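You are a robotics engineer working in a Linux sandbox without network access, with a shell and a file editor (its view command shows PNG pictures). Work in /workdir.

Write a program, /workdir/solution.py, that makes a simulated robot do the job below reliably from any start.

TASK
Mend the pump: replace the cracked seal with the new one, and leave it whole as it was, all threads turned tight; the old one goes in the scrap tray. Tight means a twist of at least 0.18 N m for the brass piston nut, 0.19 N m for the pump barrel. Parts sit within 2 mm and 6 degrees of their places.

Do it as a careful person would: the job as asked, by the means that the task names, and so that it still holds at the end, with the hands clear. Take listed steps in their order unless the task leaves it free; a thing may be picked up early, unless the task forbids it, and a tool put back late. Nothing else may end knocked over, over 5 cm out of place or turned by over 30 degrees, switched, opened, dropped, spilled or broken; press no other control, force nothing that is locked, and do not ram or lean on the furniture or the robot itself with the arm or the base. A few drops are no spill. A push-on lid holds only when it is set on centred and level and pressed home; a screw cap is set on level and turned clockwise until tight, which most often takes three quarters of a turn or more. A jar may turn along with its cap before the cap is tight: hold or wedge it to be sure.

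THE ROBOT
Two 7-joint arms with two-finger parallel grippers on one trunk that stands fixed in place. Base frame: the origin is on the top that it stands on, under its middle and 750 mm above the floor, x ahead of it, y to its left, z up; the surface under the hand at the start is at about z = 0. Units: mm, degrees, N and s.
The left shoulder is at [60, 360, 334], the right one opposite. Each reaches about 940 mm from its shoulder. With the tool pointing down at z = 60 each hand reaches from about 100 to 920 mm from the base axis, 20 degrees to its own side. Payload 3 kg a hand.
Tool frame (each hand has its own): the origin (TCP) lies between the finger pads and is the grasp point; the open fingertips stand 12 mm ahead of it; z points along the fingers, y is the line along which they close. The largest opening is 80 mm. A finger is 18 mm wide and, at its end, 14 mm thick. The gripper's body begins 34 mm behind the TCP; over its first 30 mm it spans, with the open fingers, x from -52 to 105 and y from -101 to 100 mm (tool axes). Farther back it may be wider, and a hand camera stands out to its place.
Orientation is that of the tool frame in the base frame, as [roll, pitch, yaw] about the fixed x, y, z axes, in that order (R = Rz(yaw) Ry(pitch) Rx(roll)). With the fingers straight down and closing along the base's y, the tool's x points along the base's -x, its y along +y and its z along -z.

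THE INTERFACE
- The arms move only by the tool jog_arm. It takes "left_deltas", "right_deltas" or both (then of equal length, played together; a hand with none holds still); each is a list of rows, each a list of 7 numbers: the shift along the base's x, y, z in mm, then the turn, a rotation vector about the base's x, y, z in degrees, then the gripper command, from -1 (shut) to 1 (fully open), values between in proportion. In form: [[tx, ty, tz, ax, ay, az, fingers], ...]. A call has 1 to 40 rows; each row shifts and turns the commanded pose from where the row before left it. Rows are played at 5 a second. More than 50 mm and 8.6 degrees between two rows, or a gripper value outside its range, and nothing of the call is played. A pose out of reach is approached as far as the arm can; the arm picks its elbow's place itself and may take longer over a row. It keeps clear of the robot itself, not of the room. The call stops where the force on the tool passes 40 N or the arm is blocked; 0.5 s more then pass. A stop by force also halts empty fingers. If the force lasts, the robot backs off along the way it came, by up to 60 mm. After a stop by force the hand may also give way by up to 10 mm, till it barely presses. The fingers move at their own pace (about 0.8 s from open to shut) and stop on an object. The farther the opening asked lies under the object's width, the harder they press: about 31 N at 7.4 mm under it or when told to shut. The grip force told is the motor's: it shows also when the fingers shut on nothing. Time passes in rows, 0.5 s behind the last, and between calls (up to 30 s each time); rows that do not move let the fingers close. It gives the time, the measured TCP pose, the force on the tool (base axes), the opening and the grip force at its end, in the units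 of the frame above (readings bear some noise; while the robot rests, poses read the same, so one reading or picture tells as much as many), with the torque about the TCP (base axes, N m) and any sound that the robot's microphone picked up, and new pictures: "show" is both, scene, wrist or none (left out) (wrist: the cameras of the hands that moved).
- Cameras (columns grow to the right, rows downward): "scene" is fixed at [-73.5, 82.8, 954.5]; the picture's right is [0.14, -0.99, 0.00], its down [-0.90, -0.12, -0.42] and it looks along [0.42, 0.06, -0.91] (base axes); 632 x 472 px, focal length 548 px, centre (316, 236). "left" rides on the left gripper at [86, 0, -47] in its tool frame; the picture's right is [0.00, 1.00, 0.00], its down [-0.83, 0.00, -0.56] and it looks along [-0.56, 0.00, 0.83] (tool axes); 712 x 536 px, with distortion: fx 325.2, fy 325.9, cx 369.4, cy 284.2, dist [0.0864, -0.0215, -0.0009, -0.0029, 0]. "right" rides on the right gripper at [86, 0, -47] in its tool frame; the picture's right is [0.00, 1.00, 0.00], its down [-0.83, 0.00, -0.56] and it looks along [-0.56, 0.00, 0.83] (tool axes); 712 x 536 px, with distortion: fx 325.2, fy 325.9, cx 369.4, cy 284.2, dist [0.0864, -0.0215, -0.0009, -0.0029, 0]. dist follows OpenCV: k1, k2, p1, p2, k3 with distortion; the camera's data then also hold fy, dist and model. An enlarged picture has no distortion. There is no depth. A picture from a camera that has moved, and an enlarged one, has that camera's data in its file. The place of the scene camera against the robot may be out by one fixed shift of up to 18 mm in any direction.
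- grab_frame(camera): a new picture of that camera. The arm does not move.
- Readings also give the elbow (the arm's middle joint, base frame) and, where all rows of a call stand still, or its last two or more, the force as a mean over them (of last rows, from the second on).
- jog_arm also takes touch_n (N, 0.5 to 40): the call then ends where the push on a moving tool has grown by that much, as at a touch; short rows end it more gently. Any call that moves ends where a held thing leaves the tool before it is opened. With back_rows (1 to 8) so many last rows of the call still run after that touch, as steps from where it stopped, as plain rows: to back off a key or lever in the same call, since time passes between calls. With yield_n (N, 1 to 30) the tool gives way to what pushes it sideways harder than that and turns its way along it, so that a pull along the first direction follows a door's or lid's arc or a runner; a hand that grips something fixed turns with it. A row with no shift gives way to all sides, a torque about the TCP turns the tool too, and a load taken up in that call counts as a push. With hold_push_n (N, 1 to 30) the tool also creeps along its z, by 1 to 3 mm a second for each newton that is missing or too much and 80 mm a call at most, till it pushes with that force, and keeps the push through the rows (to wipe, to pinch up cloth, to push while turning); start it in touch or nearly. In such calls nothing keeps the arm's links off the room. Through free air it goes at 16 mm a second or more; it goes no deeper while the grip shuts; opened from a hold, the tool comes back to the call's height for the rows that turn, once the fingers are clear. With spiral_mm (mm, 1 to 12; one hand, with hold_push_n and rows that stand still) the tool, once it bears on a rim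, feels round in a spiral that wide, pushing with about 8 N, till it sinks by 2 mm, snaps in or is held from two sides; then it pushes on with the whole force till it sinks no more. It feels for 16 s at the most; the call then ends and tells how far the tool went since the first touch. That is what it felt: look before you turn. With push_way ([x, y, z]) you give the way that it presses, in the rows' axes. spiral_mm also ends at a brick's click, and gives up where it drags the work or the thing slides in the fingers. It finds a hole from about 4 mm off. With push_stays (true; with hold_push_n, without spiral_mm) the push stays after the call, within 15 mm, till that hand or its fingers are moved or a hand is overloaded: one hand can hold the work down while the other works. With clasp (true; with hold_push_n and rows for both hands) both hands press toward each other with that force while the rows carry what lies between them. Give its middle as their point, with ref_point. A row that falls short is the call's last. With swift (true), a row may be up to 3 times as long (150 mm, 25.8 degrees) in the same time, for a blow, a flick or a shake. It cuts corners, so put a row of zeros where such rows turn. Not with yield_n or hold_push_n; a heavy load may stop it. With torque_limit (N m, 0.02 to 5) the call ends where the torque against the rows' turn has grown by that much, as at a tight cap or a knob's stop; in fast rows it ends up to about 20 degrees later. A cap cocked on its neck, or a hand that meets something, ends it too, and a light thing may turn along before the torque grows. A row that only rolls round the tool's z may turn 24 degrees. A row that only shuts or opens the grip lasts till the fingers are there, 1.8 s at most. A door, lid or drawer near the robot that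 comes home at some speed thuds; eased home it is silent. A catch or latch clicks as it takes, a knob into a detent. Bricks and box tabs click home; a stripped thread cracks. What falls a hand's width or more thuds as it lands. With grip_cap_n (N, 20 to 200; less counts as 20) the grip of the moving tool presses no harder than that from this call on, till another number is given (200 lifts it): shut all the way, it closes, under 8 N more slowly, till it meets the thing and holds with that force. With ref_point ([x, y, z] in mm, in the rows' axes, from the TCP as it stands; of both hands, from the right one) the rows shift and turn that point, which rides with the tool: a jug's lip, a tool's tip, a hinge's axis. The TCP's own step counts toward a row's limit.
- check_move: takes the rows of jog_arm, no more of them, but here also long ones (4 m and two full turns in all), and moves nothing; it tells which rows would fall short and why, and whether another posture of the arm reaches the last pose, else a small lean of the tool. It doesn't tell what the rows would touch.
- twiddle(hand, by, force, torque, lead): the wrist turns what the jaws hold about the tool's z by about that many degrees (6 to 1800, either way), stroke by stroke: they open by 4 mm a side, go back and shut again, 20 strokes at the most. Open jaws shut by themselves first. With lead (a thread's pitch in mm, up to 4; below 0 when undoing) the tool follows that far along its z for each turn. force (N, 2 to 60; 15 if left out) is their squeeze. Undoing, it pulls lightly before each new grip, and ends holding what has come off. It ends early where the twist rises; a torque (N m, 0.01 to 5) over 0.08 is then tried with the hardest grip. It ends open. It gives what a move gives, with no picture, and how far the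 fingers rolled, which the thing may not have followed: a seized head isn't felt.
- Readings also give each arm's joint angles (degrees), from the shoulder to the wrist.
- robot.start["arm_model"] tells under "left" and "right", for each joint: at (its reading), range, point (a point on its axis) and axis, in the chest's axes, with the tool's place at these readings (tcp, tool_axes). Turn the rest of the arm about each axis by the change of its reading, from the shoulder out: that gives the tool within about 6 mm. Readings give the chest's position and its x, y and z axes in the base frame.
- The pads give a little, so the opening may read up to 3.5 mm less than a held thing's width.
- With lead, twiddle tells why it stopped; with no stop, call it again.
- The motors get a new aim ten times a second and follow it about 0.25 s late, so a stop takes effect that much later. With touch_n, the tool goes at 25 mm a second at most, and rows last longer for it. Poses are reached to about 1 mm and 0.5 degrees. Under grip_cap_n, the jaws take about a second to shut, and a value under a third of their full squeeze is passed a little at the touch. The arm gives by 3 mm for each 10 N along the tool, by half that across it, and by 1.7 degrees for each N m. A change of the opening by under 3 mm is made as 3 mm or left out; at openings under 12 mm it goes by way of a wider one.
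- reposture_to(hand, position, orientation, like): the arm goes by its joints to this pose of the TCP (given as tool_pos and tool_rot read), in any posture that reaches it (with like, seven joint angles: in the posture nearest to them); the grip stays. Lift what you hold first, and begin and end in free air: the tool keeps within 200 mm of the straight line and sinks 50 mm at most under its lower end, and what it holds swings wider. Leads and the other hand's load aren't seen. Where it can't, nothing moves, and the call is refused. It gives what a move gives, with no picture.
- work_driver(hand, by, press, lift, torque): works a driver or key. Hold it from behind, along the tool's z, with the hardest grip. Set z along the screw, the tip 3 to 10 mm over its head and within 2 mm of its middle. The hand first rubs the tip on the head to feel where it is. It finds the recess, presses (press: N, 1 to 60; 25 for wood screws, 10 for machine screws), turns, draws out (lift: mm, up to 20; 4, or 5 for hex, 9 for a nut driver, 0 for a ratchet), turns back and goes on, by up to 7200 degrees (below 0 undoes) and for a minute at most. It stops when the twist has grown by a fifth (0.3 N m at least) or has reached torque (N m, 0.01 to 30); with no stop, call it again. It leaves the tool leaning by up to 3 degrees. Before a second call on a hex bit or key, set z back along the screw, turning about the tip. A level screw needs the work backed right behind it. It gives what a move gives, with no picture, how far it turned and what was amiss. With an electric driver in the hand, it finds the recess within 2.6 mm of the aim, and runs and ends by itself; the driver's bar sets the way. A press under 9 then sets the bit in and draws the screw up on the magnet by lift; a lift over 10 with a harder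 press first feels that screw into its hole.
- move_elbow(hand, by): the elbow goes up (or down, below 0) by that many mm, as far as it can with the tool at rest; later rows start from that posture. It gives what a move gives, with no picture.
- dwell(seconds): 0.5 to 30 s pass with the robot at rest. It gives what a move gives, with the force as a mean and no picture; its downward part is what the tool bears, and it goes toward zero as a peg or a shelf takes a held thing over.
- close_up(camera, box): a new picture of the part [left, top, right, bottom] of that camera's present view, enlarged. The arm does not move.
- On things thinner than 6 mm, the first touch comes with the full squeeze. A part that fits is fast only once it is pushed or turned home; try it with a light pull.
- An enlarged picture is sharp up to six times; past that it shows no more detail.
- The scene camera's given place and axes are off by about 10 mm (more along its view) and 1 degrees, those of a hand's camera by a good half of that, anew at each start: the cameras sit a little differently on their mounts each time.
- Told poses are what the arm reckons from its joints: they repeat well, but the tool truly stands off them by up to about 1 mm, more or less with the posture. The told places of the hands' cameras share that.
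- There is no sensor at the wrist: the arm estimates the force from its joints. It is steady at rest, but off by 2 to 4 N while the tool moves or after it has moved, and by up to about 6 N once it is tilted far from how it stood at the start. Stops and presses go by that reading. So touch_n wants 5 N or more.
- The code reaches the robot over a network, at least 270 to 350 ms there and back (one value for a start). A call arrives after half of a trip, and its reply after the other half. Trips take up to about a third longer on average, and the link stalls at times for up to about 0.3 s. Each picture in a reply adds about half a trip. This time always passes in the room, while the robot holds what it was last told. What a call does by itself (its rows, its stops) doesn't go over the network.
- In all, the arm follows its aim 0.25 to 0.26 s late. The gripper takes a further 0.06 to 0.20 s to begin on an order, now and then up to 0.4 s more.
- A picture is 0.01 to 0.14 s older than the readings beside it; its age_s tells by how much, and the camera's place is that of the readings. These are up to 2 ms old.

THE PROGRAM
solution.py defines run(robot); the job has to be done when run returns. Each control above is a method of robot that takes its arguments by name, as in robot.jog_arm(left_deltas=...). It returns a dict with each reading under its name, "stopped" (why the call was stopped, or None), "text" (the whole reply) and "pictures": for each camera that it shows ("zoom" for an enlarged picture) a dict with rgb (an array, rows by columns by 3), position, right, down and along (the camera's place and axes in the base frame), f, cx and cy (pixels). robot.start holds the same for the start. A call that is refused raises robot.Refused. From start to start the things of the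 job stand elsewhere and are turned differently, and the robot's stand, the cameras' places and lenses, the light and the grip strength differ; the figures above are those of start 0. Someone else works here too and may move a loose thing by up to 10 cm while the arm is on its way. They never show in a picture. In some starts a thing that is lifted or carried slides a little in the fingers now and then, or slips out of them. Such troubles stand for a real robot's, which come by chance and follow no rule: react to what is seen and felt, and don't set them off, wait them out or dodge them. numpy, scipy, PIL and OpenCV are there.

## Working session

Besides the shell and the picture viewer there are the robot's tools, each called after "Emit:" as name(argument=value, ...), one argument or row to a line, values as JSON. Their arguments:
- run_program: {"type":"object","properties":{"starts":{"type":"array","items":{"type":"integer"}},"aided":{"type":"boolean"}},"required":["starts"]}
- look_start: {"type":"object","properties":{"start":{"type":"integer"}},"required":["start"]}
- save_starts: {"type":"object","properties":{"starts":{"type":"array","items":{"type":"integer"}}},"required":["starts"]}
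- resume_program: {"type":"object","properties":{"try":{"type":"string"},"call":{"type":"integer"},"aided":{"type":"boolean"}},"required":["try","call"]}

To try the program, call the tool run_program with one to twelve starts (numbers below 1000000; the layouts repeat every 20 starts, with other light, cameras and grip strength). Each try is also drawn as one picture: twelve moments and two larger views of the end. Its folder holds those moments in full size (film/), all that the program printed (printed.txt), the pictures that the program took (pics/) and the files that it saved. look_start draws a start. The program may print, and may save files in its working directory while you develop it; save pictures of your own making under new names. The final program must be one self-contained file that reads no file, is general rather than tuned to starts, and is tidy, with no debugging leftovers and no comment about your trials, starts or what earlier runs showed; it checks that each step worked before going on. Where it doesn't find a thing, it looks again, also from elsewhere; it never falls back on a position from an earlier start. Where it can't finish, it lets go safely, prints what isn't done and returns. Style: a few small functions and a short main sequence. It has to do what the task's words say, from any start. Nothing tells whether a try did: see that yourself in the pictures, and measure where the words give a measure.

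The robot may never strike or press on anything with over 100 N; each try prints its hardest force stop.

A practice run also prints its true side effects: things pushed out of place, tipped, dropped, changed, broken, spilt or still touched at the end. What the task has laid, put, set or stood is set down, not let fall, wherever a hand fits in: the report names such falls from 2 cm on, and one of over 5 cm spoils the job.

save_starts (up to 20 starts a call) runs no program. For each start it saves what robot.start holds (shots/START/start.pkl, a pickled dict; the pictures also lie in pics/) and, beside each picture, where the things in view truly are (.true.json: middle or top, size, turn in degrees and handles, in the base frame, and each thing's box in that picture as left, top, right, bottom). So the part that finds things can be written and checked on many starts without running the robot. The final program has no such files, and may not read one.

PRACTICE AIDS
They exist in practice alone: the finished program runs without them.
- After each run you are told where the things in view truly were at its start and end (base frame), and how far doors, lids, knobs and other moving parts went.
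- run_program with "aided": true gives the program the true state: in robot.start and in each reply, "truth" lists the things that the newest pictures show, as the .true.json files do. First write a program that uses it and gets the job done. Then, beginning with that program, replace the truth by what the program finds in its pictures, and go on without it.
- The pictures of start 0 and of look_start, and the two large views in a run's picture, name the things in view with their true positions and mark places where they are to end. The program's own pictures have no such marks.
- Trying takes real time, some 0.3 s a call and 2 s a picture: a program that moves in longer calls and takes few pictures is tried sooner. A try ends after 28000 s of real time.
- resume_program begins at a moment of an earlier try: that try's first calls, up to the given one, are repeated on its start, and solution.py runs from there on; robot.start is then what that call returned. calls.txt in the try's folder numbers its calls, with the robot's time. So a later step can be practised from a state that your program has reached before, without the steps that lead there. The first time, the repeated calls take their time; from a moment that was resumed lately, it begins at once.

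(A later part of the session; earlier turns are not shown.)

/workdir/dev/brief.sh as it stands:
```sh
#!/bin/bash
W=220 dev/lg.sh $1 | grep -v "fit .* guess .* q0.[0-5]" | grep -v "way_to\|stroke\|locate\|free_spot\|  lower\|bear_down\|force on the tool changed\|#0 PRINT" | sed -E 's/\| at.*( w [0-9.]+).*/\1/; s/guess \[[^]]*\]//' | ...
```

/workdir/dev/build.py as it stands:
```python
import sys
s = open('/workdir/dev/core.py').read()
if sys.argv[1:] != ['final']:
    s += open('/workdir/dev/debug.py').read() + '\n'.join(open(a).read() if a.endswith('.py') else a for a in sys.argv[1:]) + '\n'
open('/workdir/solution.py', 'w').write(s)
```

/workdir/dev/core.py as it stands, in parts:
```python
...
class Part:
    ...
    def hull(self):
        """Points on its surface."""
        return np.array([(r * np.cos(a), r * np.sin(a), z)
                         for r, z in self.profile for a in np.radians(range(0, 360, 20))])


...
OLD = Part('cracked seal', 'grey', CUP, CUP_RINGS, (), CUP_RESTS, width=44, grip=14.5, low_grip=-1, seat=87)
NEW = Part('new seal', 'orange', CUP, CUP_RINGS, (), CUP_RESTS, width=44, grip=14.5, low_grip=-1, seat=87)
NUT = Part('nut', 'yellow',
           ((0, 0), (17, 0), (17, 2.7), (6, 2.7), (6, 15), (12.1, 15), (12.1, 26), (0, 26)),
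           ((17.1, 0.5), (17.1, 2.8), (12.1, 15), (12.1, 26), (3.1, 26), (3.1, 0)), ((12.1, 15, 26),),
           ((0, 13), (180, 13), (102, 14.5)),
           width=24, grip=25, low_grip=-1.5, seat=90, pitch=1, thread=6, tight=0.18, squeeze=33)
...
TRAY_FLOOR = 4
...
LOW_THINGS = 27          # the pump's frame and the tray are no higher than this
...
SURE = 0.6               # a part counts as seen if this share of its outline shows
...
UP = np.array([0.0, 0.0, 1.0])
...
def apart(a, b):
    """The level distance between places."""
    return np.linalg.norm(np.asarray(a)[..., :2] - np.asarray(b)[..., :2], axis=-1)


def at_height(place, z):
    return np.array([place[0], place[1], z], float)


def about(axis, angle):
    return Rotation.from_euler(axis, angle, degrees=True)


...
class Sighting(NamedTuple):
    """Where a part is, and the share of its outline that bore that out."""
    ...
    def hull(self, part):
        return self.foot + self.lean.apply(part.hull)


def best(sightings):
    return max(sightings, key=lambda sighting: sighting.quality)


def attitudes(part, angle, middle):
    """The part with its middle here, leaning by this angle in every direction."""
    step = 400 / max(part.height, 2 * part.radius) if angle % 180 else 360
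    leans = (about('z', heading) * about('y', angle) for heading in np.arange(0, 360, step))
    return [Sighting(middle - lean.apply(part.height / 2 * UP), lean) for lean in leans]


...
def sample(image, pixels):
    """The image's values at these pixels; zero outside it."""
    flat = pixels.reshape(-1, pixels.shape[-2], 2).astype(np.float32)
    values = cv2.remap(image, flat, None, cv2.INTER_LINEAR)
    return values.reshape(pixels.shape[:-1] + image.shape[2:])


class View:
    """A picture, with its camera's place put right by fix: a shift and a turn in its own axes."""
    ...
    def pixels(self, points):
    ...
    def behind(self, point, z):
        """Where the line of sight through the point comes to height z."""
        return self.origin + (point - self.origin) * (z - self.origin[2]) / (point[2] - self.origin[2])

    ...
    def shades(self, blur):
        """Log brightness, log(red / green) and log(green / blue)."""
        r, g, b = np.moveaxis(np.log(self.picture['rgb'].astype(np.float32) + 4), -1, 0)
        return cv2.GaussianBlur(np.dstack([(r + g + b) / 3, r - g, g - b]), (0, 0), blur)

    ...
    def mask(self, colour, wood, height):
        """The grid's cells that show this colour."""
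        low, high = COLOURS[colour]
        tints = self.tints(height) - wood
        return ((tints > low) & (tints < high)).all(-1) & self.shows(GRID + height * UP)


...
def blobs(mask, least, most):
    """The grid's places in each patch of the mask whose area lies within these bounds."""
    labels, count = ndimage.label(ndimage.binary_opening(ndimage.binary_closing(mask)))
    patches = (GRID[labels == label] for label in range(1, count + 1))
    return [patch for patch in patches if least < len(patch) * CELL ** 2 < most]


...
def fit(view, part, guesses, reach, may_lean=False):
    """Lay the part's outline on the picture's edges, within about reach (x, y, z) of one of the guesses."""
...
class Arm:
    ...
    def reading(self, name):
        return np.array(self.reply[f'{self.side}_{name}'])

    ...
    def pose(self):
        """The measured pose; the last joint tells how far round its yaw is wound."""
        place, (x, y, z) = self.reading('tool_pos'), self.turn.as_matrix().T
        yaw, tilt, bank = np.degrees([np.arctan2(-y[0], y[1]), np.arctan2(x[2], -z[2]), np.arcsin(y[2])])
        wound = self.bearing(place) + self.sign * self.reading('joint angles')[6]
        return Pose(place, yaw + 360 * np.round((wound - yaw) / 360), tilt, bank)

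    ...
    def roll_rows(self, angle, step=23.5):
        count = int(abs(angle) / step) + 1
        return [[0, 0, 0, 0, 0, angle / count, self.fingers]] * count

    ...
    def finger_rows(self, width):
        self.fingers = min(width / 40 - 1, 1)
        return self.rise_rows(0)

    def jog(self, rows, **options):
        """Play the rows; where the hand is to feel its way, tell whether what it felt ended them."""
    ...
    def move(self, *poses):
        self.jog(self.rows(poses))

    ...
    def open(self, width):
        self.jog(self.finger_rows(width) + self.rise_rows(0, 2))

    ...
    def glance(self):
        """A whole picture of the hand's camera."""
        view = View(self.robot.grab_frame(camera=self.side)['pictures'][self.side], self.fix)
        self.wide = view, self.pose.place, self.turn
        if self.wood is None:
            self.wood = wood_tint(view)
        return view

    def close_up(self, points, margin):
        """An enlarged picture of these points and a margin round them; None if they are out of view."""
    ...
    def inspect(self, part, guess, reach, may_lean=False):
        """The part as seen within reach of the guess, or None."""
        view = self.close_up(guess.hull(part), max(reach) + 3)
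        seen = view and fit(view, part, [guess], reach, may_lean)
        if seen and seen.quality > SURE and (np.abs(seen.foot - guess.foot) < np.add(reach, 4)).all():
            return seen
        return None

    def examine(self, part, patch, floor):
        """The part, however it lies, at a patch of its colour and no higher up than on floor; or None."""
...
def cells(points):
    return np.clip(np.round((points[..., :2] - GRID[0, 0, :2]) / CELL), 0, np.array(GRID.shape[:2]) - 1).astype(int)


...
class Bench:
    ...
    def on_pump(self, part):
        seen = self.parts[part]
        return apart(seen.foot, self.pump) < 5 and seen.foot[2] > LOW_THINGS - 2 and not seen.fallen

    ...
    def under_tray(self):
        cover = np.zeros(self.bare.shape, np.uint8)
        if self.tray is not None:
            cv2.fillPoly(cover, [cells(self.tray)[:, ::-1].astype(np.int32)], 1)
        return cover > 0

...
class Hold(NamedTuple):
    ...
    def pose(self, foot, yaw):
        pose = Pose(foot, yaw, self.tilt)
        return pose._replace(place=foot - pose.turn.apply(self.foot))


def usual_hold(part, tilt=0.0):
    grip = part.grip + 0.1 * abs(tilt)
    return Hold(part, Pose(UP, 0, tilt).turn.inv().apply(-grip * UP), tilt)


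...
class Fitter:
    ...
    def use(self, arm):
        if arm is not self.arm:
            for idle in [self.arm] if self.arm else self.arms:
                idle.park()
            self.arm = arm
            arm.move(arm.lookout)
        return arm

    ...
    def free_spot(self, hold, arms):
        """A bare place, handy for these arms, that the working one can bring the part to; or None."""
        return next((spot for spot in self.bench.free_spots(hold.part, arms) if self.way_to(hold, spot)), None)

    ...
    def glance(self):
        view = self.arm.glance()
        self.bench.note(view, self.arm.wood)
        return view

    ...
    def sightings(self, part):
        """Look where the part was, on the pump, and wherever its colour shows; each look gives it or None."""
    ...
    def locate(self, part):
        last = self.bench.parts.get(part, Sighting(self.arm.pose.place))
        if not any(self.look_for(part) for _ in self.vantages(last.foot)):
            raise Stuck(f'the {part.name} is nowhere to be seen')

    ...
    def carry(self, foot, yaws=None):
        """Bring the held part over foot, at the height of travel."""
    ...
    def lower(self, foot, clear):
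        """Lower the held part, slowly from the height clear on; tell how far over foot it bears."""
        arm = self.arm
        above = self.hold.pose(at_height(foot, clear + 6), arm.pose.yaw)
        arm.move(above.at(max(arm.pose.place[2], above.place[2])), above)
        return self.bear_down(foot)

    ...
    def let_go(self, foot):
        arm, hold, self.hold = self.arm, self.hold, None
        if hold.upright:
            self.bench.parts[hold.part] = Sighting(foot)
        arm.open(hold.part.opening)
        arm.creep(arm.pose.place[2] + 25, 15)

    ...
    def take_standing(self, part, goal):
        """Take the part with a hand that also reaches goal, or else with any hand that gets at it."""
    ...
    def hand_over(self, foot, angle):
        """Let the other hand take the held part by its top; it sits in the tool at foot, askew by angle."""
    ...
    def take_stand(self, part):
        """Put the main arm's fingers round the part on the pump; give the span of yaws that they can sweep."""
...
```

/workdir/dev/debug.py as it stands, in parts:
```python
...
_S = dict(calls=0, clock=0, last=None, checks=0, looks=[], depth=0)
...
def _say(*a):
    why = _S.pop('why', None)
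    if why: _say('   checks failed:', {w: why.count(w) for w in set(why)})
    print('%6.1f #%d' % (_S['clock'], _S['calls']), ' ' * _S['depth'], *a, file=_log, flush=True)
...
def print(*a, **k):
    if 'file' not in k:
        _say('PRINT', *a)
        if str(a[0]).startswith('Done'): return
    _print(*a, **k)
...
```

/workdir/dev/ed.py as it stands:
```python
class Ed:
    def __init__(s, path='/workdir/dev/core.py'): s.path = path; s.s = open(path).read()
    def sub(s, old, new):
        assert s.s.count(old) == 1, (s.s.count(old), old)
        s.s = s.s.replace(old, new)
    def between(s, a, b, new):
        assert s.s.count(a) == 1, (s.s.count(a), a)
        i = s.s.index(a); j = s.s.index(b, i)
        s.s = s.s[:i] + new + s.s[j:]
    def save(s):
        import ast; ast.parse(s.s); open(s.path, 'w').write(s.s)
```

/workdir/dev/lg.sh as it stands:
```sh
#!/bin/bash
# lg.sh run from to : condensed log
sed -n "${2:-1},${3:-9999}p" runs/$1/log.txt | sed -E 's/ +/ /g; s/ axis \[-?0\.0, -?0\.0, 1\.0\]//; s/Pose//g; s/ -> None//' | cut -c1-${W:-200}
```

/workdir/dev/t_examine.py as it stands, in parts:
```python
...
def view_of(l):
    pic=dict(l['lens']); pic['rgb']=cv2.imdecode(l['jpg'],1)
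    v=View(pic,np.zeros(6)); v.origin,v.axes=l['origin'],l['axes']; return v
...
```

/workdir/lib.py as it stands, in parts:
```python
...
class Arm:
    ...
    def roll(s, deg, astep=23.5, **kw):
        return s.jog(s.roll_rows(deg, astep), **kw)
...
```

```bash
cd /workdir && dev/brief.sh 024_start31; echo; dev/brief.sh 025_start45
```

```text
 0.0 #0 ==== STEP 5 put_on (nut)
 401.6 #6 fit nut  Seen([348.9 -24.9 17.2] axis [-0.75, 0.63, -0.21] q0.66) err [0.1 0.2 0.5] tilt 102 yaw 82.0
 401.6 #6 take (nut [205.1 10.2 90. ])
 401.6 #6 stand_up (nut)
 401.6 #6 take_fallen (nut -1.50 ((0 (0)) (-20 (0)) (12 (0))))
 412.9 #8 stand_up -> False  w 80.1
 412.9 #8 take_anyhow (nut)
 412.9 #8 take_fallen (nut 13.00 ((0 ..) (25 ..) (45 ..) (-20 ..)))
 412.9 #9 pick (Hold(nut [-7. 0. 15.1] 25.0 F) (-219.97))
 422.3 #13 fit nut  Seen([349. -25.3 17.2] axis [-0.75, 0.63, -0.21] q0.70) err [ 0.3 -0.1 0.5] tilt 102 yaw 82.0
 427.3 #15 lift (Hold(nut [-7. 0. 15.1] 25.0 F))
 430.5 #17 take_fallen -> ([339.1 -16.8 16.6] -220 25)  w 25.7
 430.5 #17 take_anyhow -> -360.00  w 25.7
 430.5 #17 lay_handy (-360.00)
 430.5 #19 set_down ([ 195. -150. 0.] (-182.22))
 435.4 #21 lower ([ 195. -150. 0.] 6.00)
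 440.2 #24 lower -> -0.08  w 25.7
 440.2 #24 let_go ([ 195. -150. 0.])
 448.2 #30 fit nut  Seen([ 214.3 -144.3 17.2] axis [-0.95, -0.22, -0.21] q0.77) err [0.9 0.9 0.5] tilt 102 yaw 135.0
 448.2 #30 stand_up (nut)
 448.2 #30 take_fallen (nut -1.50 ((0 (0)) (-20 (0)) (12 (0))))
 448.2 #31 pick (Hold(nut [ 0. 0. 17.5] 0.0 F) (-167.30))
 454.5 #35 fit nut  Seen([ 214.1 -145.1 17.2] axis [-0.95, -0.22, -0.21] q0.71) err [ 0.7 -0. 0.5] tilt 102 yaw 135.0
 459.3 #37 lift (Hold(nut [ 0. 0. 17.5] 0.0 F))
 462.3 #39 take_fallen -> ([ 215.8 -144. 17.5] -167 0)  w 34.3
 462.3 #39 hand_over ([-1.5 0. 0.3] 101.96)
 492.0 #49 stand_up -> True  w 24.4
 495.6 #53 fit nut  Seen([205.6 12.1 120.3] axis [0.01, -0.02, 1.0] q0.79) err [ 0.7 1.8 -1.7] tilt 1 yaw 103.0
 495.6 #53 check_hold ()  w 24.4
 495.6 #53 lower ([205.1 10. 96. ] 103)
 501.1 #56 lower -> -0.88  w 24.4
 501.1 #56 let_go ([205.1 10. 96. ])
 507.2 #61 fit nut  Seen([205. 9.7 96.3] q0.86) err [-0. -0.3 0.3] tilt 0 yaw 104.0
 507.2 #61 PRINT Done: screw on the nut
 507.2 #61 ==== STEP 6 put_on (barrel)
 507.2 #61 PRINT Done: screw on the barrel
 507.2 #61 ==== STEP 7 stand_back ()
 507.2 #61 recover ()

 0.0 #0 ==== STEP 6 put_on (barrel)
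 464.3 #6 fit barrel  Seen([433. 208.9 25.5] axis [-1.0, -0.01, 0.0] q0.89) err [-0. 0.2 0.5] tilt 90 yaw -90.0
 464.3 #6 fit barrel  Seen([339.6 207.7 25.5] axis [1.0, 0.01, -0.0] q0.64) err [14.6 0.4 0.5] tilt 90 yaw -90.0
 464.3 #6 take (barrel [254.6 110.1 30. ])
 464.3 #6 stand_up (barrel)
 464.3 #6 take_fallen (barrel 42 ((0 (0)) (-20 (0))))
 477.6 #8 stand_up -> False  w 79.9
 477.6 #8 take_anyhow (barrel)
 477.6 #8 take_fallen (barrel 54.00 ((0 ..) (25 ..) (45 ..) (-20 ..)))
 477.6 #9 pick (Hold(barrel [ 0. 0. 25.5] 0.0 F) (0.67))
 484.6 #13 fit barrel  Seen([432.6 208.8 25.5] axis [-1.0, -0.01, 0.0] q0.87) err [-0.4 0.4 0.5] tilt 90 yaw -90.0
 489.6 #15 lift (Hold(barrel [ 0. 0. 25.5] 0.0 F))
 493.2 #17 take_fallen -> ([379. 208.2 25.5] 1 0)  w 49.7
 493.2 #17 take_anyhow -> 180.00  w 49.7
 493.2 #17 lay_handy (180.00)
 493.2 #19 set_down ([ 261. -171. 0.] (-174.27))
 501.4 #21 lower ([ 261. -171. 0.] 6.00)
 506.3 #24 lower -> 0.90  w 49.7
 506.3 #24 let_go ([ 261. -171. 0.])
 513.2 #30 fit barrel  Seen([ 301.3 -166.3 25.5] axis [-1.0, -0.1, 0.0] q0.74) err [-12.5 -0.7 0.5] tilt 90 yaw 96.0
 513.2 #30 fit barrel  Seen([ 206.9 -175.9 25.5] axis [0.99, 0.1, -0.0] q0.85) err [0.6 0.6 0.5] tilt 90 yaw 96.0
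 513.2 #30 stand_up (barrel)
 513.2 #30 take_fallen (barrel 42 ((0 (0)) (-20 (0))))
 513.2 #31 pick (Hold(barrel [ 0. 0. 25.5] 0.0 F) (5.83))
 524.4 #35 fit barrel  Seen([ 206.6 -175.6 25.5] axis [0.99, 0.1, -0.0] q0.98) err [0.3 0.8 0.5] tilt 90 yaw 96.0
 529.3 #37 lift (Hold(barrel [ 0. 0. 25.5] 0.0 F))
 533.1 #39 take_fallen -> ([ 248.7 -171.6 25.5] 6 0)  w 50.0
 533.1 #39 hand_over ([42. 0. -0.] 90.00)
 563.5 #49 stand_up -> True  w 50.0
 568.3 #53 fit barrel  Seen([254.6 104.1 116.7] axis [0.0, 0.04, 1.0] q0.65) err [-0.3 -2.5 0.6] tilt 6 yaw -17.0
 568.3 #53 fit barrel  Seen([254.3 102.8 116.2] axis [0.02, 0.17, 0.99] q0.68) err [ 0.1 2.8 -0.6] tilt 6 yaw -17.0
 568.3 #53 check_hold ()  w 50.0
 568.3 #53 lower ([254.4 110. 35.5] 103)
 577.0 #55 :: stopped in row 20 (right hand): the force on the tool change [253.7 103.6 134.1] [ 0.4 -0.8 1.1] [0.03, -0.11, 0.26] [ 55 10 12 144 3 17 -20]
 579.9 #57 lower -> 9.54  w 49.7
 589.8 #58 >> the right tool went since the first touch: [0.3, 1.6, -5.0] | stopped in row 2 (right hand): it sank and bears again, or is held from two sides; the commanded pose is now the measured one
 589.8 #58 :: stopped in row 2 (right hand): it sank and bears again, or i [253.9 105.4 129. ] [ 0.8 -0.4 0.8] [0.09, -0.04, 0.18] [ 54 11 12 143 2 17 -18]
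 593.0 #60 PRINT Once more: the barrel does not go on
 593.0 #60 recover ()
 599.5 #62 take (barrel [254.6 110.1 30. ])
 601.9 #66 fit barrel  Seen([255.1 108.9 109. ] axis [-0.01, -0.01, 1.0] q0.89) err [-0.4 0.5 -0. ] tilt 1 yaw -19.0
 601.9 #66 check_hold ()  w 50.0
 601.9 #66 lower ([254.4 110. 35.5] 103)
 611.0 #69 lower -> -1.25  w 50.0
 611.0 #69 let_go ([254.4 110. 35.5])
 617.4 #74 fit barrel  Seen([254.4 110. 34.4] q0.93) err [-0.6 0. -0.6] tilt 0 yaw -18.0
 617.4 #74 PRINT Done: screw on the barrel
 617.4 #74 ==== STEP 7 stand_back ()
 617.4 #74 recover ()
```

Emit:
resume_program(
  try="018_start71",
  call=208,
  aided=true,
)

```text
start 71: the program ran to its end; ended at 355 s after 10 calls; force stops 1, the hardest at 40 N; side effects: none; picture: runs/026_start71/film.png
truly, at the start (base frame, mm): new seal middle [155.0, -86.0, 7.0], turned 73.0 degrees; pump barrel middle [205.0, 10.0, 84.0], turned -90.0 degrees; scrap tray top [304.0, -139.0, 4.0], turned -64.0 degrees; pump leaflet middle [489.0, 10.0, 133.0], turned -90.0 degrees; scrap tray middle [304.0, -139.0, 13.0], turned -64.0 degrees
truly, at the end (base frame, mm): new seal middle [155.0, -86.0, 7.0], turned 73.0 degrees; brass piston nut middle [265.0, 26.0, 13.0], turned -36.0 degrees; pump barrel middle [310.0, 111.0, 54.0], turned 88.0 degrees; cracked seal middle [205.0, 10.0, 94.0], turned -90.0 degrees; scrap tray top [304.0, -139.0, 4.0], turned -64.0 degrees; cream gear wheel middle [275.0, -585.0, 5.0], turned -90.0 degrees; bell leaflet middle [489.0, -720.0, 133.0], turned -90.0 degrees; red thumb lever middle [190.0, -522.0, 8.0], turned -76.0 degrees
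clock 355, calls 10, checks 1, step 7
```

```bash
cd /workdir && cat > tmp/e1.py <<'E'
import sys; sys.path.insert(0,'dev')
from ed import Ed
e=Ed()
e.sub("for swing in (0, 12, -12, 24, -24))","for swing in sorted(range(-24, 25, 6), key=abs))")
e.sub("(0, part.grip + 3)","(0, max(part.grip, part.low_grip + 29.5))")
e.save()
E
python3 tmp/e1.py; python3 dev/build.py "RESUME={398.8:('017_start31',5),339.1:('018_start71',5,2),458.8:('018_start45',6,33)}" "STOP_AFTER=VERBOSE=True" "Fitter.screw_on=lambda *a: None"
```

```text
(no output)
```

Emit:
resume_program(
  try="018_start71",
  call=208,
  aided=true,
)

```text
start 71: the program ran to its end; ended at 422 s after 50 calls; force stops 0; side effects: none; picture: runs/027_start71/film.png
truly, at the start (base frame, mm): new seal middle [155.0, -86.0, 7.0], turned 73.0 degrees; pump barrel middle [205.0, 10.0, 84.0], turned -90.0 degrees; scrap tray top [304.0, -139.0, 4.0], turned -64.0 degrees; pump leaflet middle [489.0, 10.0, 133.0], turned -90.0 degrees; scrap tray middle [304.0, -139.0, 13.0], turned -64.0 degrees
truly, at the end (base frame, mm): new seal middle [155.0, -86.0, 7.0], turned 73.0 degrees; brass piston nut middle [205.0, 10.0, 109.0], turned 137.0 degrees; pump barrel middle [310.0, 111.0, 54.0], turned 88.0 degrees; cracked seal middle [205.0, 10.0, 94.0], turned -90.0 degrees; scrap tray top [304.0, -139.0, 4.0], turned -64.0 degrees; cream gear wheel middle [275.0, -585.0, 5.0], turned -90.0 degrees; bell leaflet middle [489.0, -720.0, 133.0], turned -90.0 degrees; red thumb lever middle [190.0, -522.0, 8.0], turned -76.0 degrees
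Once more: the nut is not where it was
clock 422, calls 50, checks 10, step 7
```

```bash
cd /workdir && dev/brief.sh 027_start71 | cut -c1-150; ls runs/027_start71/film
```

```text
 0.0 #0 ==== STEP 5 put_on (nut)
 342.1 #2 >> heard: thud
 342.1 #2 :: None [205.1 9.7 169.6] [-2.3 -1.6 -0.8] [0.11, -0.27, -0.13] [ 20 -13 52 156 18 34 -68]
 342.1 #6 fit nut  Seen([173.7 -82.6 52.2] axis [0.05, 0.11, -0.99] q0.64) err [-145.6 -70.2 26.3] tilt 0 yaw 134.0
 342.1 #6 take (nut [205.2 10. 90. ])
 342.1 #6 stand_up (nut)
 342.1 #6 take_fallen (nut -1.50 ((0 range(0, 360, 15)) (0 (0)) (-20 (0)) (12 (0))))
 342.1 #7 pick (Hold(nut [ 0. 0. 28.8] 0.0 F) (79.33))
 353.7 #9 :: None [205.3 9.8 169.6] [-2.4 -1.6 -0.8] [0.11, -0.26, -0.12] [ 20 -13 52 156 18 34 -68]
 356.4 #10 :: None [173.9 -82.8 92.3] [-1.7 -0.9 -1.9] [0.02, -0.29, -0.13] [ 18 -9 60 172 33 15 -33]
 356.4 #11 PRINT Once more: the nut is not where it was
 356.4 #11 recover ()
 358.4 #12 :: None [174. -82.5 92.4] [-1.9 -0.9 -2.1] [0.0, -0.31, -0.15] [ 18 -9 60 172 33 15 -34]
 360.5 #13 :: None [174. -82.5 92.3] [-1.9 -0.8 -2.1] [-0.01, -0.32, -0.14] [ 18 -9 60 172 33 15 -34]
 364.8 #14 :: None [173.7 -82.3 149.6] [-2.6 0. -0.9] [-0.1, -0.1, -0.09] [ 29 -29 51 172 41 35 -39]
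 366.9 #16 :: None [189.5 -46. 169.8] [-1.3 -2. -0.4] [0.09, -0.15, -0.13] [ 24 -26 51 165 34 38 -40]
 366.9 #20 fit nut  Seen([320.5 -13.2 0. ] q0.89) err [ 0.5 -2.2 0. ] tilt 0 yaw 134.0
 366.9 #20 take (nut [205.2 10. 90. ])
 366.9 #20 take_standing (nut [205.2 10. 90. ])
 366.9 #22 pick (Hold(nut [ 0. 0. 25.] 0.0))
 374.8 #24 :: None [189.4 -46.1 169.7] [-1.7 -2.4 -1.6] [0.1, -0.19, -0.14] [ 24 -26 51 165 34 38 -40]
 377.7 #25 :: None [320. -12.2 63.8] [ 0.2 -0.7 2.2] [0.02, -0.03, -0.1] [ 16 18 31 148 -31 19 -58]
 377.7 #26 fit nut  Seen([320.2 -12. 0.4] q0.88) err [ 0.2 -1. 0.4] tilt 0 yaw 134.0
 379.5 #27 :: None [320.1 -12.2 63.3] [ 0.1 -1.1 1.5] [0.04, -0.05, -0.12] [ 17 19 31 148 -31 19 -58]
 382.6 #28 :: None [320.1 -12.2 26.1] [-0.1 -0.3 -1.4] [-0.11, 0.04, -0.02] [ 23 25 22 145 -39 15 -52]
 382.6 #28 lift (Hold(nut [ 0. 0. 25.] 0.0))
 384.3 #29 :: None [320. -12.3 25.9] [-0.4 -0.7 -1.2] [-0.13, 0.04, -0.01] [ 23 25 22 145 -39 15 -52]
 386.1 #30 :: None [319.9 -11.9 38.2] [-1.9 -0.6 -1.6] [-0.04, -0.21, -0.05] [ 21 23 25 146 -37 16 -54]
 389.4 #33 :: None [204.1 9. 150.1] [ 0.1 -1.8 -1. ] [0.19, 0.14, -0.07] [ 16 -9 55 156 15 29 -79]
 389.4 #34 fit nut  Seen([205.4 8.4 123.4] axis [-0.01, 0.01, 1.0] q0.86) err [ 1.2 -1.5 -0.6] tilt 0 yaw 137.0
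 389.4 #34 check_hold ()  w 23.5
 389.4 #34 lower ([205.1 9.7 96. ] 103)
 391.7 #35 :: None [205. 11.3 135.3] [-1.1 -1.1 0.7] [0.08, -0.12, -0.04] [ 13 -4 57 156 8 26 -74]
 393.2 #36 :: None [205.5 11.1 128.4] [-0.7 -0.9 -0.8] [0.03, -0.11, 0.01] [ 12 -2 57 157 4 24 -71]
 394.6 #37 lower -> 4.54  w 23.5
 400.7 #38 >> the right tool went since the first touch: [0.0, -1.2, -4.8] | stopped in row 2 (right hand): it sank and bears again, or is held from t
 400.7 #38 :: stopped in row 2 (right hand): it sank and bears again, or i [205.6 9.3 121.8] [-0.9 -2.9 -0.6] [0.19, -0.08, -0.06] [ 11 0 57 157 -1 23
 403.2 #40 :: None [205.3 9.4 127.6] [-0.8 0.6 -1.5] [-0.08, -0.06, -0.06] [ 12 -2 58 157 3 24 -70]
 405.1 #41 let_go ([205.1 9.7 96. ])
 407.1 #42 :: None [205.6 9.4 122.2] [-0.3 0.3 -1.3] [-0.12, -0.09, -0.05] [ 11 0 58 157 -1 23 -68]
 409.5 #43 :: None [205.6 9.5 147.2] [-0.4 -3.1 -0.3] [0.2, -0.02, -0.13] [ 15 -8 56 156 13 29 -77]
 411.7 #45 :: None [204.7 9.7 170.3] [ 0.5 -0.9 -0.8] [-0.01, 0.01, -0.14] [ 18 -14 54 156 21 34 -70]
 411.7 #46 fit nut  Seen([205.4 9.2 95.5] q0.90) err [ 0.4 -0.8 -0.5] tilt 0 yaw 137.0
 411.7 #46 PRINT Done: screw on the nut
 411.7 #46 ==== STEP 6 put_on (barrel)
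 411.7 #46 PRINT Done: screw on the barrel
 411.7 #46 ==== STEP 7 stand_back ()
 411.7 #46 recover ()
 413.8 #47 :: None [204.7 9.7 170.2] [ 0.5 -0.8 -0.8] [0.01, 0.02, -0.15] [ 18 -14 54 156 21 34 -70]
 415.5 #48 :: None [204.7 9.7 170.1] [ 0.5 -0.9 -0.8] [0.0, 0.0, -0.15] [ 18 -14 54 156 21 34 -70]
 416.8 #49 :: None [204.7 9.7 170.1] [ 0.5 -0.9 -0.8] [-0.02, 0.01, -0.14] [ 18 -14 54 156 21 34 -70]
 421.6 #50 :: None [ 330.5 -519.9 399.3] [-0.5 0.3 -0.9] [-0.07, -0.1, -0.12] [ -12 -47 -14 148 -11 78 -110]
00_335s.png
01_335s.png
02_354s.png
03_354s.png
04_373s.png
05_373s.png
06_393s.png
07_393s.png
08_415s.png
09_415s.png
10_422s.png
11_422s.png
```

```bash
cd /workdir && cat > tmp/tc.py <<'E'
import sys; sys.path.insert(0,'dev')
from t_examine import *
np.set_printoptions(precision=2)
for run in sorted(glob.glob('runs/01[78]_start*'))[::2]:
    try: d=pickle.load(open(run+'/state4.pkl','rb'))
    except: continue
    L=[l for l in pickle.load(open(run+'/looks.pkl','rb')) if l['part']=='nut' and l['seen'][2]>0.65 and l['seen'][0][2]<10]
    if not L: continue
    l=L[0]; v=view_of(l); arm=[a for a,s in zip(d['arms'],('left','right')) if s==d['main']][0]
    k=v.picture['f']/325
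    pts=l['seen'][0]+np.array([(r*np.cos(a),r*np.sin(a),z) for r,z in ((8,26),(5,26),(14,3),(11,20)) for a in np.arange(0,6.28,.3)])
    t=sample(v.shades(k),v.pixels(pts)[None])[0][:,1:]-arm['wood']
    arm=[a for a,s in zip(d['arms'],('left','right')) if s==d['arm']][0]
    w=View(arm['wide'][0],arm['fix']); m=d['tray'].mean(0)
    pts=np.array([m+s*(c-m) for c in np.vstack([d['tray'],(d['tray']+np.roll(d['tray'],1,0))/2]) for s in (.55,.62,.7,.8)])
    u=sample(w.shades(1),w.pixels(pts)[None])[0][:,1:]-arm['wood']
    print(run[5:],'nut',np.percentile(t,[10,50,90],axis=0).T.tolist().__repr__().__len__()*0 or np.percentile(t,[10,50,90],axis=0).T.ravel(),'tray',np.percentile(u,[10,50,90],axis=0).T.ravel())
E
python3 tmp/tc.py
```

```text
017_start22 nut [0.09 0.09 0.17 0.64 0.66 0.77] tray [-0.04 -0.02  0.01  0.56  0.75  0.81]
017_start26 nut [0.   0.01 0.11 0.58 0.59 0.69] tray [-0.05 -0.02 -0.01  0.47  0.6   0.73]
017_start31 nut [-0.02 -0.01  0.07  0.57  0.58  0.67] tray [-0.08 -0.05 -0.03  0.15  0.34  0.48]
017_start36 nut [-0.    0.    0.1   0.56  0.57  0.66] tray [-0.04 -0.02  0.    0.48  0.66  0.8 ]
018_start41 nut [-0.    0.01  0.1   0.57  0.59  0.66] tray [-0.04 -0.02 -0.    0.5   0.65  0.7 ]
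018_start46 nut [0.   0.01 0.09 0.61 0.63 0.7 ] tray [-0.03  0.    0.06  0.51  0.64  0.8 ]
018_start56 nut [-0.26 -0.25  0.13 -0.33 -0.28  0.76] tray [-0.04 -0.02  0.03  0.46  0.67  0.84]
018_start66 nut [-0.    0.    0.12  0.61  0.62  0.79] tray [-0.03 -0.03 -0.02  0.47  0.54  0.58]
```

```bash
cd /workdir && cat > tmp/e1.py <<'E'
import sys; sys.path.insert(0,'dev')
from ed import Ed
e=Ed()
e.between("    def examine(self","\n\n# ------",'''    def examine(self, part, patch, floor, slack=0):
        """The part, however it lies, on a floor of this height give or take slack, behind the patch; or None."""
        view = self.close_up(patch + part.height / 2 * UP, 0.7 * part.radius + 5)
        if view is None:
            return None
        middle, reach = patch.mean(0) + part.height / 2 * UP, (12, 12, slack)
        seen = best(fit(view, part, attitudes(part, angle, view.behind(middle, floor + z)), reach, slack > 0)
                    for angle, z in part.rests)
        if seen.lying:
            end_for_end = Sighting(seen.foot + part.height * seen.axis, seen.lean * about('y', 180))
            seen = best([seen, fit(view, part, [end_for_end], (14, 14, slack), slack > 0)])
        return seen if seen.quality > SURE else None
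''')
e.between("    def sightings(self","    def locate(self",'''    def sightings(self, part):
        """Look where the part was, on the pump, and wherever its colour shows; each look gives it or None."""
        arm, bench = self.arm, self.bench
        if part in bench.parts:
            yield arm.inspect(part, bench.parts[part], (7, 7, 6 * bench.on_pump(part)))
        mounted = Sighting(at_height(bench.pump, part.seat + part.thread))
        may_be_on = not (part is NEW and OLD in bench.parts and bench.on_pump(OLD))
        if may_be_on:
            yield arm.inspect(part, mounted, (3, 3, 7))
        area = 4 * part.radius ** 2
        patches = blobs(self.glance().mask(part.colour, arm.wood, part.height / 2), 0.2 * area, 5 * area)
        patches.sort(key=lambda patch: apart(patch.mean(0), arm.pose.place))
        heights, tray = bench.heights(), bench.under_tray()
        patches = [(patch, tuple(cells(patch.mean(0)))) for patch in patches]
        yield from (arm.examine(part, patch, TRAY_FLOOR * tray[cell]) for patch, cell in patches if heights[cell] < 80)
        if may_be_on:
            yield arm.inspect(part, mounted._replace(foot=mounted.foot + 8 * UP), (12, 12, 12), True)
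        yield from (arm.examine(part, patch, LOW_THINGS / 2, LOW_THINGS / 2)
                    for patch, cell in patches if 0 < heights[cell] < 80)
        if part.colour == TRAY_COLOUR and bench.tray is not None:
            yield from (arm.examine(part, patch, TRAY_FLOOR) for patch in bench.tray_patches())

    def look_for(self, part):
        """Look for the part from where the hand is; tell whether it was seen."""
        seen = next((seen for seen in self.sightings(part) if seen and not self.bench.taken(part, seen)), None)
        if seen:
            self.bench.parts[part] = seen
        return bool(seen)

''')
e.sub('''    def note(self, view, wood):''','''    def taken(self, part, seen):
        """Whether another part is known to lie on the bench where this one seems to be."""
        return any(apart(seen.hull(part).mean(0), known.hull(other).mean(0)) < 22
                   for other, known in self.parts.items() if other is not part and not self.on_pump(other))

    def tray_patches(self):
        """Small squares that cover the tray's floor."""
        middle, sides = at_height(self.tray.mean(0), 0), np.diff(self.tray[:3], axis=0)
        square = np.array(list(product((-0.15, 0.15), repeat=2)))
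        return [middle + (square + shift) @ sides for shift in product(np.linspace(-0.27, 0.27, 4), repeat=2)]

    def note(self, view, wood):''')
e.sub("TRAY_SIZE = (100, 120)\n","TRAY_SIZE = (100, 120)\nTRAY_COLOUR = 'yellow'\n")
e.sub("mask('yellow', self.arm.wood, 13)","mask(TRAY_COLOUR, self.arm.wood, 13)")
e.save()
E
python3 tmp/e1.py; cat > tmp/hook_flip.py <<'E'
def _invert(f, part, goal):
    """test set-up: pick the part, pass it to the other hand end for end, and set it down upside down"""
    f.locate(part); f.take_standing(part, f.bench.parts[part].foot)
    f.hand_over(f.hold.foot * 0 + (0, 0, -part.low_grip), 180)
    spot = f.free_spot(f.hold, f.arms) if goal is None else goal
    f.hold = f.hold._replace(upright=False, foot=f.hold.foot + (0, 0, 2))
    f.carry(spot); f.lower(spot, spot[2] + 8); f.let_go(spot); f.bench.parts[part] = Sighting(spot)
def HOOK(f, n):
    if n == 4:
        _invert(f, NEW, None)
    if n == 5:
        _invert(f, NUT, f.bench.tray.mean(0) * 0.6 + 0.4 * f.bench.tray[0] if TRAY else None)
E
grep -n "STEP" runs/018_start41/log.txt runs/018_start46/log.txt; python3 dev/build.py tmp/hook_flip.py "RESUME=('018_start41',4)" "TRAY=False" "Fitter.screw_on=lambda *a: None"
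```

```text
runs/018_start41/log.txt:1:   0.0 #0  ==== STEP 0 survey ()
runs/018_start41/log.txt:30: 102.7 #62  ==== STEP 1 take_off (barrel)
runs/018_start41/log.txt:55: 192.6 #116  ==== STEP 2 take_off (nut)
runs/018_start41/log.txt:84: 321.0 #182  ==== STEP 3 scrap (cracked seal)
runs/018_start41/log.txt:110: 361.4 #211  ==== STEP 4 put_on (new seal)
runs/018_start41/log.txt:130: 395.9 #235  ==== STEP 5 put_on (nut)
runs/018_start41/log.txt:174: 545.5 #308  ==== STEP 6 put_on (barrel)
runs/018_start41/log.txt:214: 665.9 #377  ==== STEP 7 stand_back ()
runs/018_start46/log.txt:1:   0.0 #0  ==== STEP 0 survey ()
runs/018_start46/log.txt:29: 104.8 #63  ==== STEP 1 take_off (barrel)
runs/018_start46/log.txt:54: 189.3 #117  ==== STEP 2 take_off (nut)
runs/018_start46/log.txt:84: 322.3 #186  ==== STEP 3 scrap (cracked seal)
runs/018_start46/log.txt:113: 362.5 #230  ==== STEP 4 put_on (new seal)
runs/018_start46/log.txt:133: 399.4 #254  ==== STEP 5 put_on (nut)
runs/018_start46/log.txt:179: 552.0 #330  ==== STEP 6 put_on (barrel)
runs/018_start46/log.txt:219: 670.7 #399  ==== STEP 7 stand_back ()
```

Emit:
resume_program(
  try="018_start41",
  call=211,
  aided=true,
)

```text
start 41: the program ran to its end; ended at 701 s after 163 calls; force stops 0; side effects: none; picture: runs/028_start41/film.png
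truly, at the start (base frame, mm): new seal middle [257.0, 28.0, 7.0], turned -112.0 degrees; pump barrel middle [355.0, 110.0, 84.0], turned -90.0 degrees; scrap tray top [380.0, -99.0, 4.0], turned -96.0 degrees; pump leaflet middle [563.0, 35.0, 133.0], turned -90.0 degrees; scrap tray middle [380.0, -99.0, 13.0], turned -96.0 degrees
truly, at the end (base frame, mm): new seal middle [355.0, 110.0, 94.0], turned -80.0 degrees; brass piston nut middle [355.0, 110.0, 109.0], turned 7.0 degrees; pump barrel middle [355.0, 110.0, 89.0], turned 56.0 degrees; cracked seal middle [384.0, -96.0, 11.0], turned 108.0 degrees; scrap tray top [380.0, -99.0, 4.0], turned -96.0 degrees; cream gear wheel middle [425.0, -485.0, 5.0], turned -90.0 degrees; red thumb lever middle [340.0, -422.0, 8.0], turned -76.0 degrees; bell leaflet middle [639.0, -620.0, 133.0], turned -90.0 degrees
clock 701, calls 163, checks 31, step 7
```

```bash
cd /workdir && dev/brief.sh 028_start41 1 110 | cut -c1-170
```

```text
 0.0 #0 ==== STEP 4 put_on (new seal)
 366.3 #3 fit new seal  Seen([257.4 27.9 0. ] q0.98) err [ 0.4 -0.1 0. ] tilt 0 yaw -112.0
 366.3 #3 take_standing (new seal [257.4 27.9 0. ])
 366.3 #5 pick (Hold(new seal [ 0. 0. 14.5] 0.0))
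 373.6 #9 fit new seal  Seen([257.4 27.2 0.2] q0.95) err [ 0.4 -0.8 0.2] tilt 0 yaw -112.0
 378.8 #11 lift (Hold(new seal [ 0. 0. 14.5] 0.0))
 382.5 #13 hand_over ([0. 0. 1.] 180)
 424.9 #26 lower ([207. -30. 0.] 8.00)
 430.2 #29 lower -> -0.50  w 43.8
 430.2 #29 let_go ([207. -30. 0.])
 437.3 #36 fit new seal  Seen([208. -30.1 14. ] axis [0.0, 0.0, -1.0] q0.84) err [ 0. -0.1 0. ] tilt 180 yaw 82.0
 437.3 #36 take (new seal [355.1 109.7 87. ])
 437.3 #36 stand_up (new seal)
 437.3 #36 take_fallen (new seal -1 ((0 range(0, 360, 15)) (0 (0)) (-20 (0)) (12 (0))))
 437.3 #37 pick (Hold(new seal [ 0. 0. 15.] 0.0 F) (-165.00))
 445.3 #41 fit new seal  Seen([208. -29.7 14. ] axis [0.0, 0.0, -1.0] q0.79) err [0. 0.3 0. ] tilt 180 yaw 82.0
 450.3 #43 lift (Hold(new seal [ 0. 0. 15.] 0.0 F))
 454.1 #45 take_fallen -> ([208. -30.1 15. ] -165 0)  w 44.1
 454.1 #45 hand_over ([0. 0. 1.] 180.00)
 492.2 #55 stand_up -> True  w 43.8
 496.4 #59 fit new seal  Seen([354.3 109.7 134.4] axis [0.02, -0.0, 1.0] q0.88) err [ 0.4 -0.3 -0.6] tilt 1 yaw -80.0
 496.4 #59 check_hold ()  w 43.8
 496.4 #59 lower ([355.1 110. 87. ] 103)
 502.8 #62 lower -> -0.09  w 43.8
 502.8 #62 let_go ([355.1 110. 87. ])
 509.3 #67 fit new seal  Seen([355.5 109.6 87.6] q0.87) err [-0.5 -0.4 0.6] tilt 0 yaw -81.0
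 509.3 #67 PRINT Done: put on the new seal
 509.3 #67 ==== STEP 5 put_on (nut)
 513.1 #70 fit nut  Seen([280.1 -57.7 0. ] q0.89) err [ 0.1 -0.7 0. ] tilt 0 yaw -52.0
 513.1 #70 take_standing (nut [280.1 -57.7 0. ])
 513.1 #72 pick (Hold(nut [ 0. 0. 25.] 0.0))
 520.2 #76 fit nut  Seen([279.7 -58.1 0.5] q0.89) err [-0.3 -1.1 0.5] tilt 0 yaw -52.0
 525.3 #78 lift (Hold(nut [ 0. 0. 25.] 0.0))
 528.7 #80 hand_over ([0. 0. 1.5] 180)
 570.3 #93 lower ([237. 24. 0.] 8.00)
 575.4 #96 lower -> 1.00  w 33.9
 575.4 #96 let_go ([237. 24. 0.])
 582.3 #103 fit nut  Seen([237.9 23.2 26. ] axis [0.0, 0.0, -1.0] q0.92) 
 582.3 #103 take (nut [355.1 109.7 90. ])
 582.3 #103 stand_up (nut)
 582.3 #103 take_fallen (nut -1.50 ((0 range(0, 360, 15)) (0 (0)) (-20 (0)) (12 (0))))
 582.3 #104 pick (Hold(nut [ 0. 0. 27.5] 0.0 F) (-90.00))
 589.9 #108 fit nut  Seen([237.6 23.2 26. ] axis [0.0, 0.0, -1.0] q0.78) 
 594.9 #110 lift (Hold(nut [ 0. 0. 27.5] 0.0 F))
 598.1 #112 take_fallen -> ([237.9 23.2 27.5] -90 0)  w 33.9
 598.1 #112 hand_over ([0. 0. 1.5] 180.00)
 634.6 #122 stand_up -> True  w 24.1
 638.7 #126 fit nut  Seen([354.9 111.1 124.4] axis [0.02, -0.03, 1.0] q0.78) err [ 0.2 0.8 -0.7] tilt 1 yaw 6.0
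 638.7 #126 check_hold ()  w 24.1
 638.7 #126 lower ([355.1 110. 96. ] 103)
 644.2 #129 lower -> -0.24  w 24.1
 644.2 #129 let_go ([355.1 110. 96. ])
 650.8 #134 fit nut  Seen([355.1 110.4 94.9] q0.85) err [ 0.1 0.4 -1.1] tilt 0 yaw 7.0
 650.8 #134 PRINT Done: screw on the nut
 650.8 #134 ==== STEP 6 put_on (barrel)
 654.2 #137 fit barrel  Seen([231.9 185.6 0. ] q0.98) err [-0.1 -0.4 0. ] tilt 0 yaw 58.0
 654.2 #137 take (barrel [355.1 109.7 30. ])
 654.2 #137 take_standing (barrel [355.1 109.7 30. ])
 654.2 #139 pick (Hold(barrel [ 0. 0. 87.] 0.0))
 659.9 #143 fit barrel  Seen([231.9 185.6 -0.3] q0.93) err [-0.1 -0.4 -0.3] tilt 0 yaw 58.0
 665.0 #145 lift (Hold(barrel [ 0. 0. 87.] 0.0))
 673.0 #151 fit barrel  Seen([355.5 110.7 133.2] q0.95) err [ 0.5 0.5 -0.8] tilt 0 yaw 56.0
 673.0 #151 check_hold ()  w 50.4
 673.0 #151 lower ([355.1 110. 35.5] 120.93)
 683.2 #154 lower -> -1.16  w 50.4
 683.2 #154 let_go ([355.1 110. 35.5])
 689.7 #159 fit barrel  Seen([355.1 109.9 34.4] q0.93) err [ 0.1 -0.1 -0.6] tilt 0 yaw 56.0
 689.7 #159 PRINT Done: screw on the barrel
 689.7 #159 ==== STEP 7 stand_back ()
 689.7 #159 recover ()
```

```bash
cd /workdir && cp dev/core.py dev/core_v5.py; grep -E "stroke|tighten|::|PRINT|take_stand ->" runs/023_start31/log.txt | tail -32 | sed -E 's/ +/ /g; s/Pose//; s/-> None//' | cut -c1-170; grep -c "passed its limit" runs/01[678]*/log.txt | grep -v ":0"
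```

```text
 0.0 #0 PRINT Done: put on the new seal
 437.9 #23 :: stopped in row 5 (left hand): the force on the tool changed [321.3 -9.7 15.4] [ 0.6 -1.7 0.4] [0.13, 0.05, 0.1] [ 49 26 4 143 -8 12 16]
 467.7 #39 PRINT Once more: the fingers missed the nut
 512.5 #62 :: stopped in row 5 (left hand): the force on the tool changed [321.6 -9.1 14.8] [ 1.2 -0.8 -0.1] [0.21, 0.24, 0.05] [ 54 26 0 144 0 11 10]
 551.8 #85 :: stopped in row 5 (right hand): the force on the tool changed [321.6 -8.8 14.1] [-0.2 -0.1 2.5] [-0.08, 0.0, 0.07] [ 30 27 17 144 -37 12 -54]
 588.3 #107 :: stopped in row 4 (left hand): the held thing left the tool; [321.6 -9.5 28.6] [ 0.8 -1.5 1.6] [0.25, 0.19, 0.0] [ 59 23 -3 144 5 13 6]
 588.3 #107 PRINT Once more: stopped in row 4 (left hand): the held thing left the tool; the commanded pose is now the measured one
 602.8 #114 :: stopped in row 2 (left hand): the force on the tool changed [321. -9.7 28.4] [ 0.1 -1.6 -0.6] [0.24, 0.01, -0.01] [ 57 23 -2 144 4 13 7]
 604.0 #115 :: stopped in row 2 (left hand): the force on the tool changed [321.1 -9.7 28.4] [ 1.1 -1.5 -0.5] [0.37, 0.09, -0.02] [ 57 23 -2 144 4 13 7]
 674.1 #149 :: stopped in row 5 (left hand): the force on the tool changed [205.1 10. 122.7] [ 0.3 -1.3 2.1] [0.35, 0.07, 0.06] [ 87 -3 -20 160 -3 22 -14]
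 713.6 #183 stroke (nut 249.64 -2.36 1.50 20)  | at ([204.6 10.2 114. ] -2 -0) w 24.7 20.2 q [-18 -45 97 151 69 48 24] F [-1.9 0.1 2.2]
 720.6 #184 stroke (nut 249.64 -2.36 1.50 20)  | at ([204.7 10.2 114.1] -2 -0) w 24.7 19.2 q [-18 -44 97 151 68 48 25] F [-3.4 0.5 1.5]
 728.4 #185 stroke (nut 249.64 -2.36 1.50 20)  | at ([204.9 10. 113.5] -2 -0) w 23.9 16.9 q [-18 -44 97 151 69 48 25] F [-0.2 1. -0.9]
 735.4 #186 stroke (nut 249.64 -2.36 1.50 20)  | at ([204.2 9.9 115.1] -2 0) w 23.7 19.4 q [-18 -44 96 151 68 48 25] F [-5.9 -2.3 2.6]
 742.9 #187 stroke (nut 249.64 -2.36 1.50 20)  | at ([204.4 9.9 114.9] -3 -0) w 23.7 19.6 q [-18 -43 97 151 68 47 26] F [-3.6 -0.7 1.2]
 750.1 #188 stroke (nut 249.64 -2.36 1.50 20)  | at ([204.5 9.9 115.1] -2 0) w 23.7 20.1 q [-18 -44 96 151 68 48 25] F [-5.1 -2. 2.4]
 757.7 #189 stroke (nut 249.64 -2.36 1.50 20)  | at ([204.5 9.9 114.9] -3 0) w 23.7 20.3 q [-18 -44 97 151 68 48 25] F [-4.5 -1.9 0.8]
 765.2 #190 stroke (nut 249.64 -2.36 1.50 20)  | at ([204.7 9.9 114.9] -2 0) w 23.7 19.8 q [-18 -43 97 151 68 47 25] F [-3.2 -1.8 0.9]
 771.2 #191 :: stopped in row 22 (right hand): the force on the tool passed [205.4 9.3 115.2] [-0.6 -0.7 1.4] [0.09, -0.19, 0.34] [-22 -21 99 154 44 30 -80]
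 771.2 #191 PRINT Once more: stopped in row 22 (right hand): the force on the tool passed its limit at 40 N (the readings are from after the stop); the commanded pose is 
 804.4 #224 stroke (nut 249.64 -2.36 1.50 20)  | at ([205.3 10.1 113.9] -3 0) w 24.7 19.2 q [-18 -44 97 151 68 48 25] F [-0.2 1.4 0.3]
 808.8 #225 stroke (nut 183.64 183.64 0 33)  | at ([205. 9.9 115.7] 184 0) w 24.2 25.2 q [ -29 -9 102 156 22 24 -131] F [-1. -1. -0.1]
 810.0 #226 :: stopped in row 3 (right hand): the torque grew by the amount [205.3 9.9 115.7] [-1.2 -2. 2.9] [-0.06, -0.07, 0.02] [ -28 -9 102 156 23 24 -127]
 811.8 #227 tighten (nut -2.36 249.64) -> True | at ([205.2 9.4 115.6] 120 0) w 23.7 24.8 q [-22 -20 99 154 43 30 -82] F [-0.2 1.2 1.2]
 815.5 #228 stroke (nut 183.64 183.64 0 33)  | at ([204.7 9.9 115.6] 184 -0) w 24.2 24.9 q [ -29 -9 102 156 22 24 -130] F [-0.1 0.1 0.8]
 816.5 #229 :: stopped in row 2 (right hand): the torque grew by the amount [204.9 9.9 115.7] [ 0.7 -0.6 3.2] [-0.02, 0.11, 0.0] [ -29 -9 102 156 22 24 -130]
 818.4 #230 tighten (nut -2.36 249.64) -> True | at ([204.8 10.1 115.7] 123 -0) w 23.9 25.5 q [-23 -19 99 154 42 29 -84] F [0. 0.4 0.5]
 821.8 #231 stroke (nut 183.64 183.64 0 33)  | at ([204.3 10.2 115.7] 184 -0) w 24.2 25.1 q [ -30 -8 102 156 20 24 -130] F [ 0.5 -1.4 0.1]
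 822.9 #232 :: stopped in row 2 (right hand): the torque grew by the amount [204.2 10.2 115.6] [-0.8 -1.8 1.3] [0.22, -0.04, -0.03] [ -30 -8 102 156 21 24 -129]
 824.7 #233 tighten (nut -2.36 249.64) -> True | at ([204.7 10.5 115.8] 123 -1) w 23.9 25.2 q [-23 -19 99 154 42 29 -84] F [ 1.1 3.1 -0.3]
 831.4 #238 PRINT Done: screw on the nut
 831.4 #238 PRINT Done: screw on the barrel
runs/016_start31/log.txt:6
runs/016_start34/log.txt:2
runs/017_start22/log.txt:6
runs/017_start29/log.txt:4
runs/017_start34/log.txt:6
runs/018_start30/log.txt:2
runs/018_start40/log.txt:2
runs/018_start51/log.txt:1
runs/018_start71/log.txt:2
```

```bash
cd /workdir && cat > tmp/hook_stroke.py <<'E'
def HOOK(f, n):
    if n != 2: return
    f.use(f.main); f.locate(NUT)
    low, high = f.take_stand(NUT); arm = f.arm
    def stroke(start, end, step):
        rows = arm.finger_rows(33) + arm.roll_rows(start - arm.pose.yaw, step) + arm.finger_rows(0) + arm.roll_rows(end - start, step)
        try: arm.jog(rows, grip_cap_n=200); return 0
        except Mishap: 
            arm.jog(arm.finger_rows(33)); arm.move(usual_hold(NUT).pose(at_height(arm.pump, 91.5), arm.pose.yaw)); return 1
    for k in range(2): stroke(low, high, 23.5)
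    for name, step in (('fast', 23.5), ('slow', 13), ('fast', 23.5), ('slow', 13)):
        t0 = _time.time(); c0 = _S['clock']
        stops = [stroke(*ab, step) for k in range(6) for ab in ((low, high), (low, high), (high, low), (high, low))]
        _say('EXP', name, ''.join(map(str, stops)), _S['clock'] - c0, arm.reading('joint angles').round())
    arm.jog(arm.finger_rows(33))
    for step in (23.5,):
        for sgn in (1, -1):
            arm.jog(arm.roll_rows((low if sgn > 0 else high) - arm.pose.yaw))
            for k in range(5):
                arm.jog(arm.roll_rows(sgn * (high - low) / 5)); _say('EXP q', arm.reading('joint angles').round(), arm.reading('elbow'), arm.pose.place)
    _say('EXP', arm.robot.start['arm_model'][arm.side]['range'])
    raise SystemError('end')
E
python3 dev/build.py tmp/hook_stroke.py "RESUME=('018_start71',2)"
```

```text
(no output)
```

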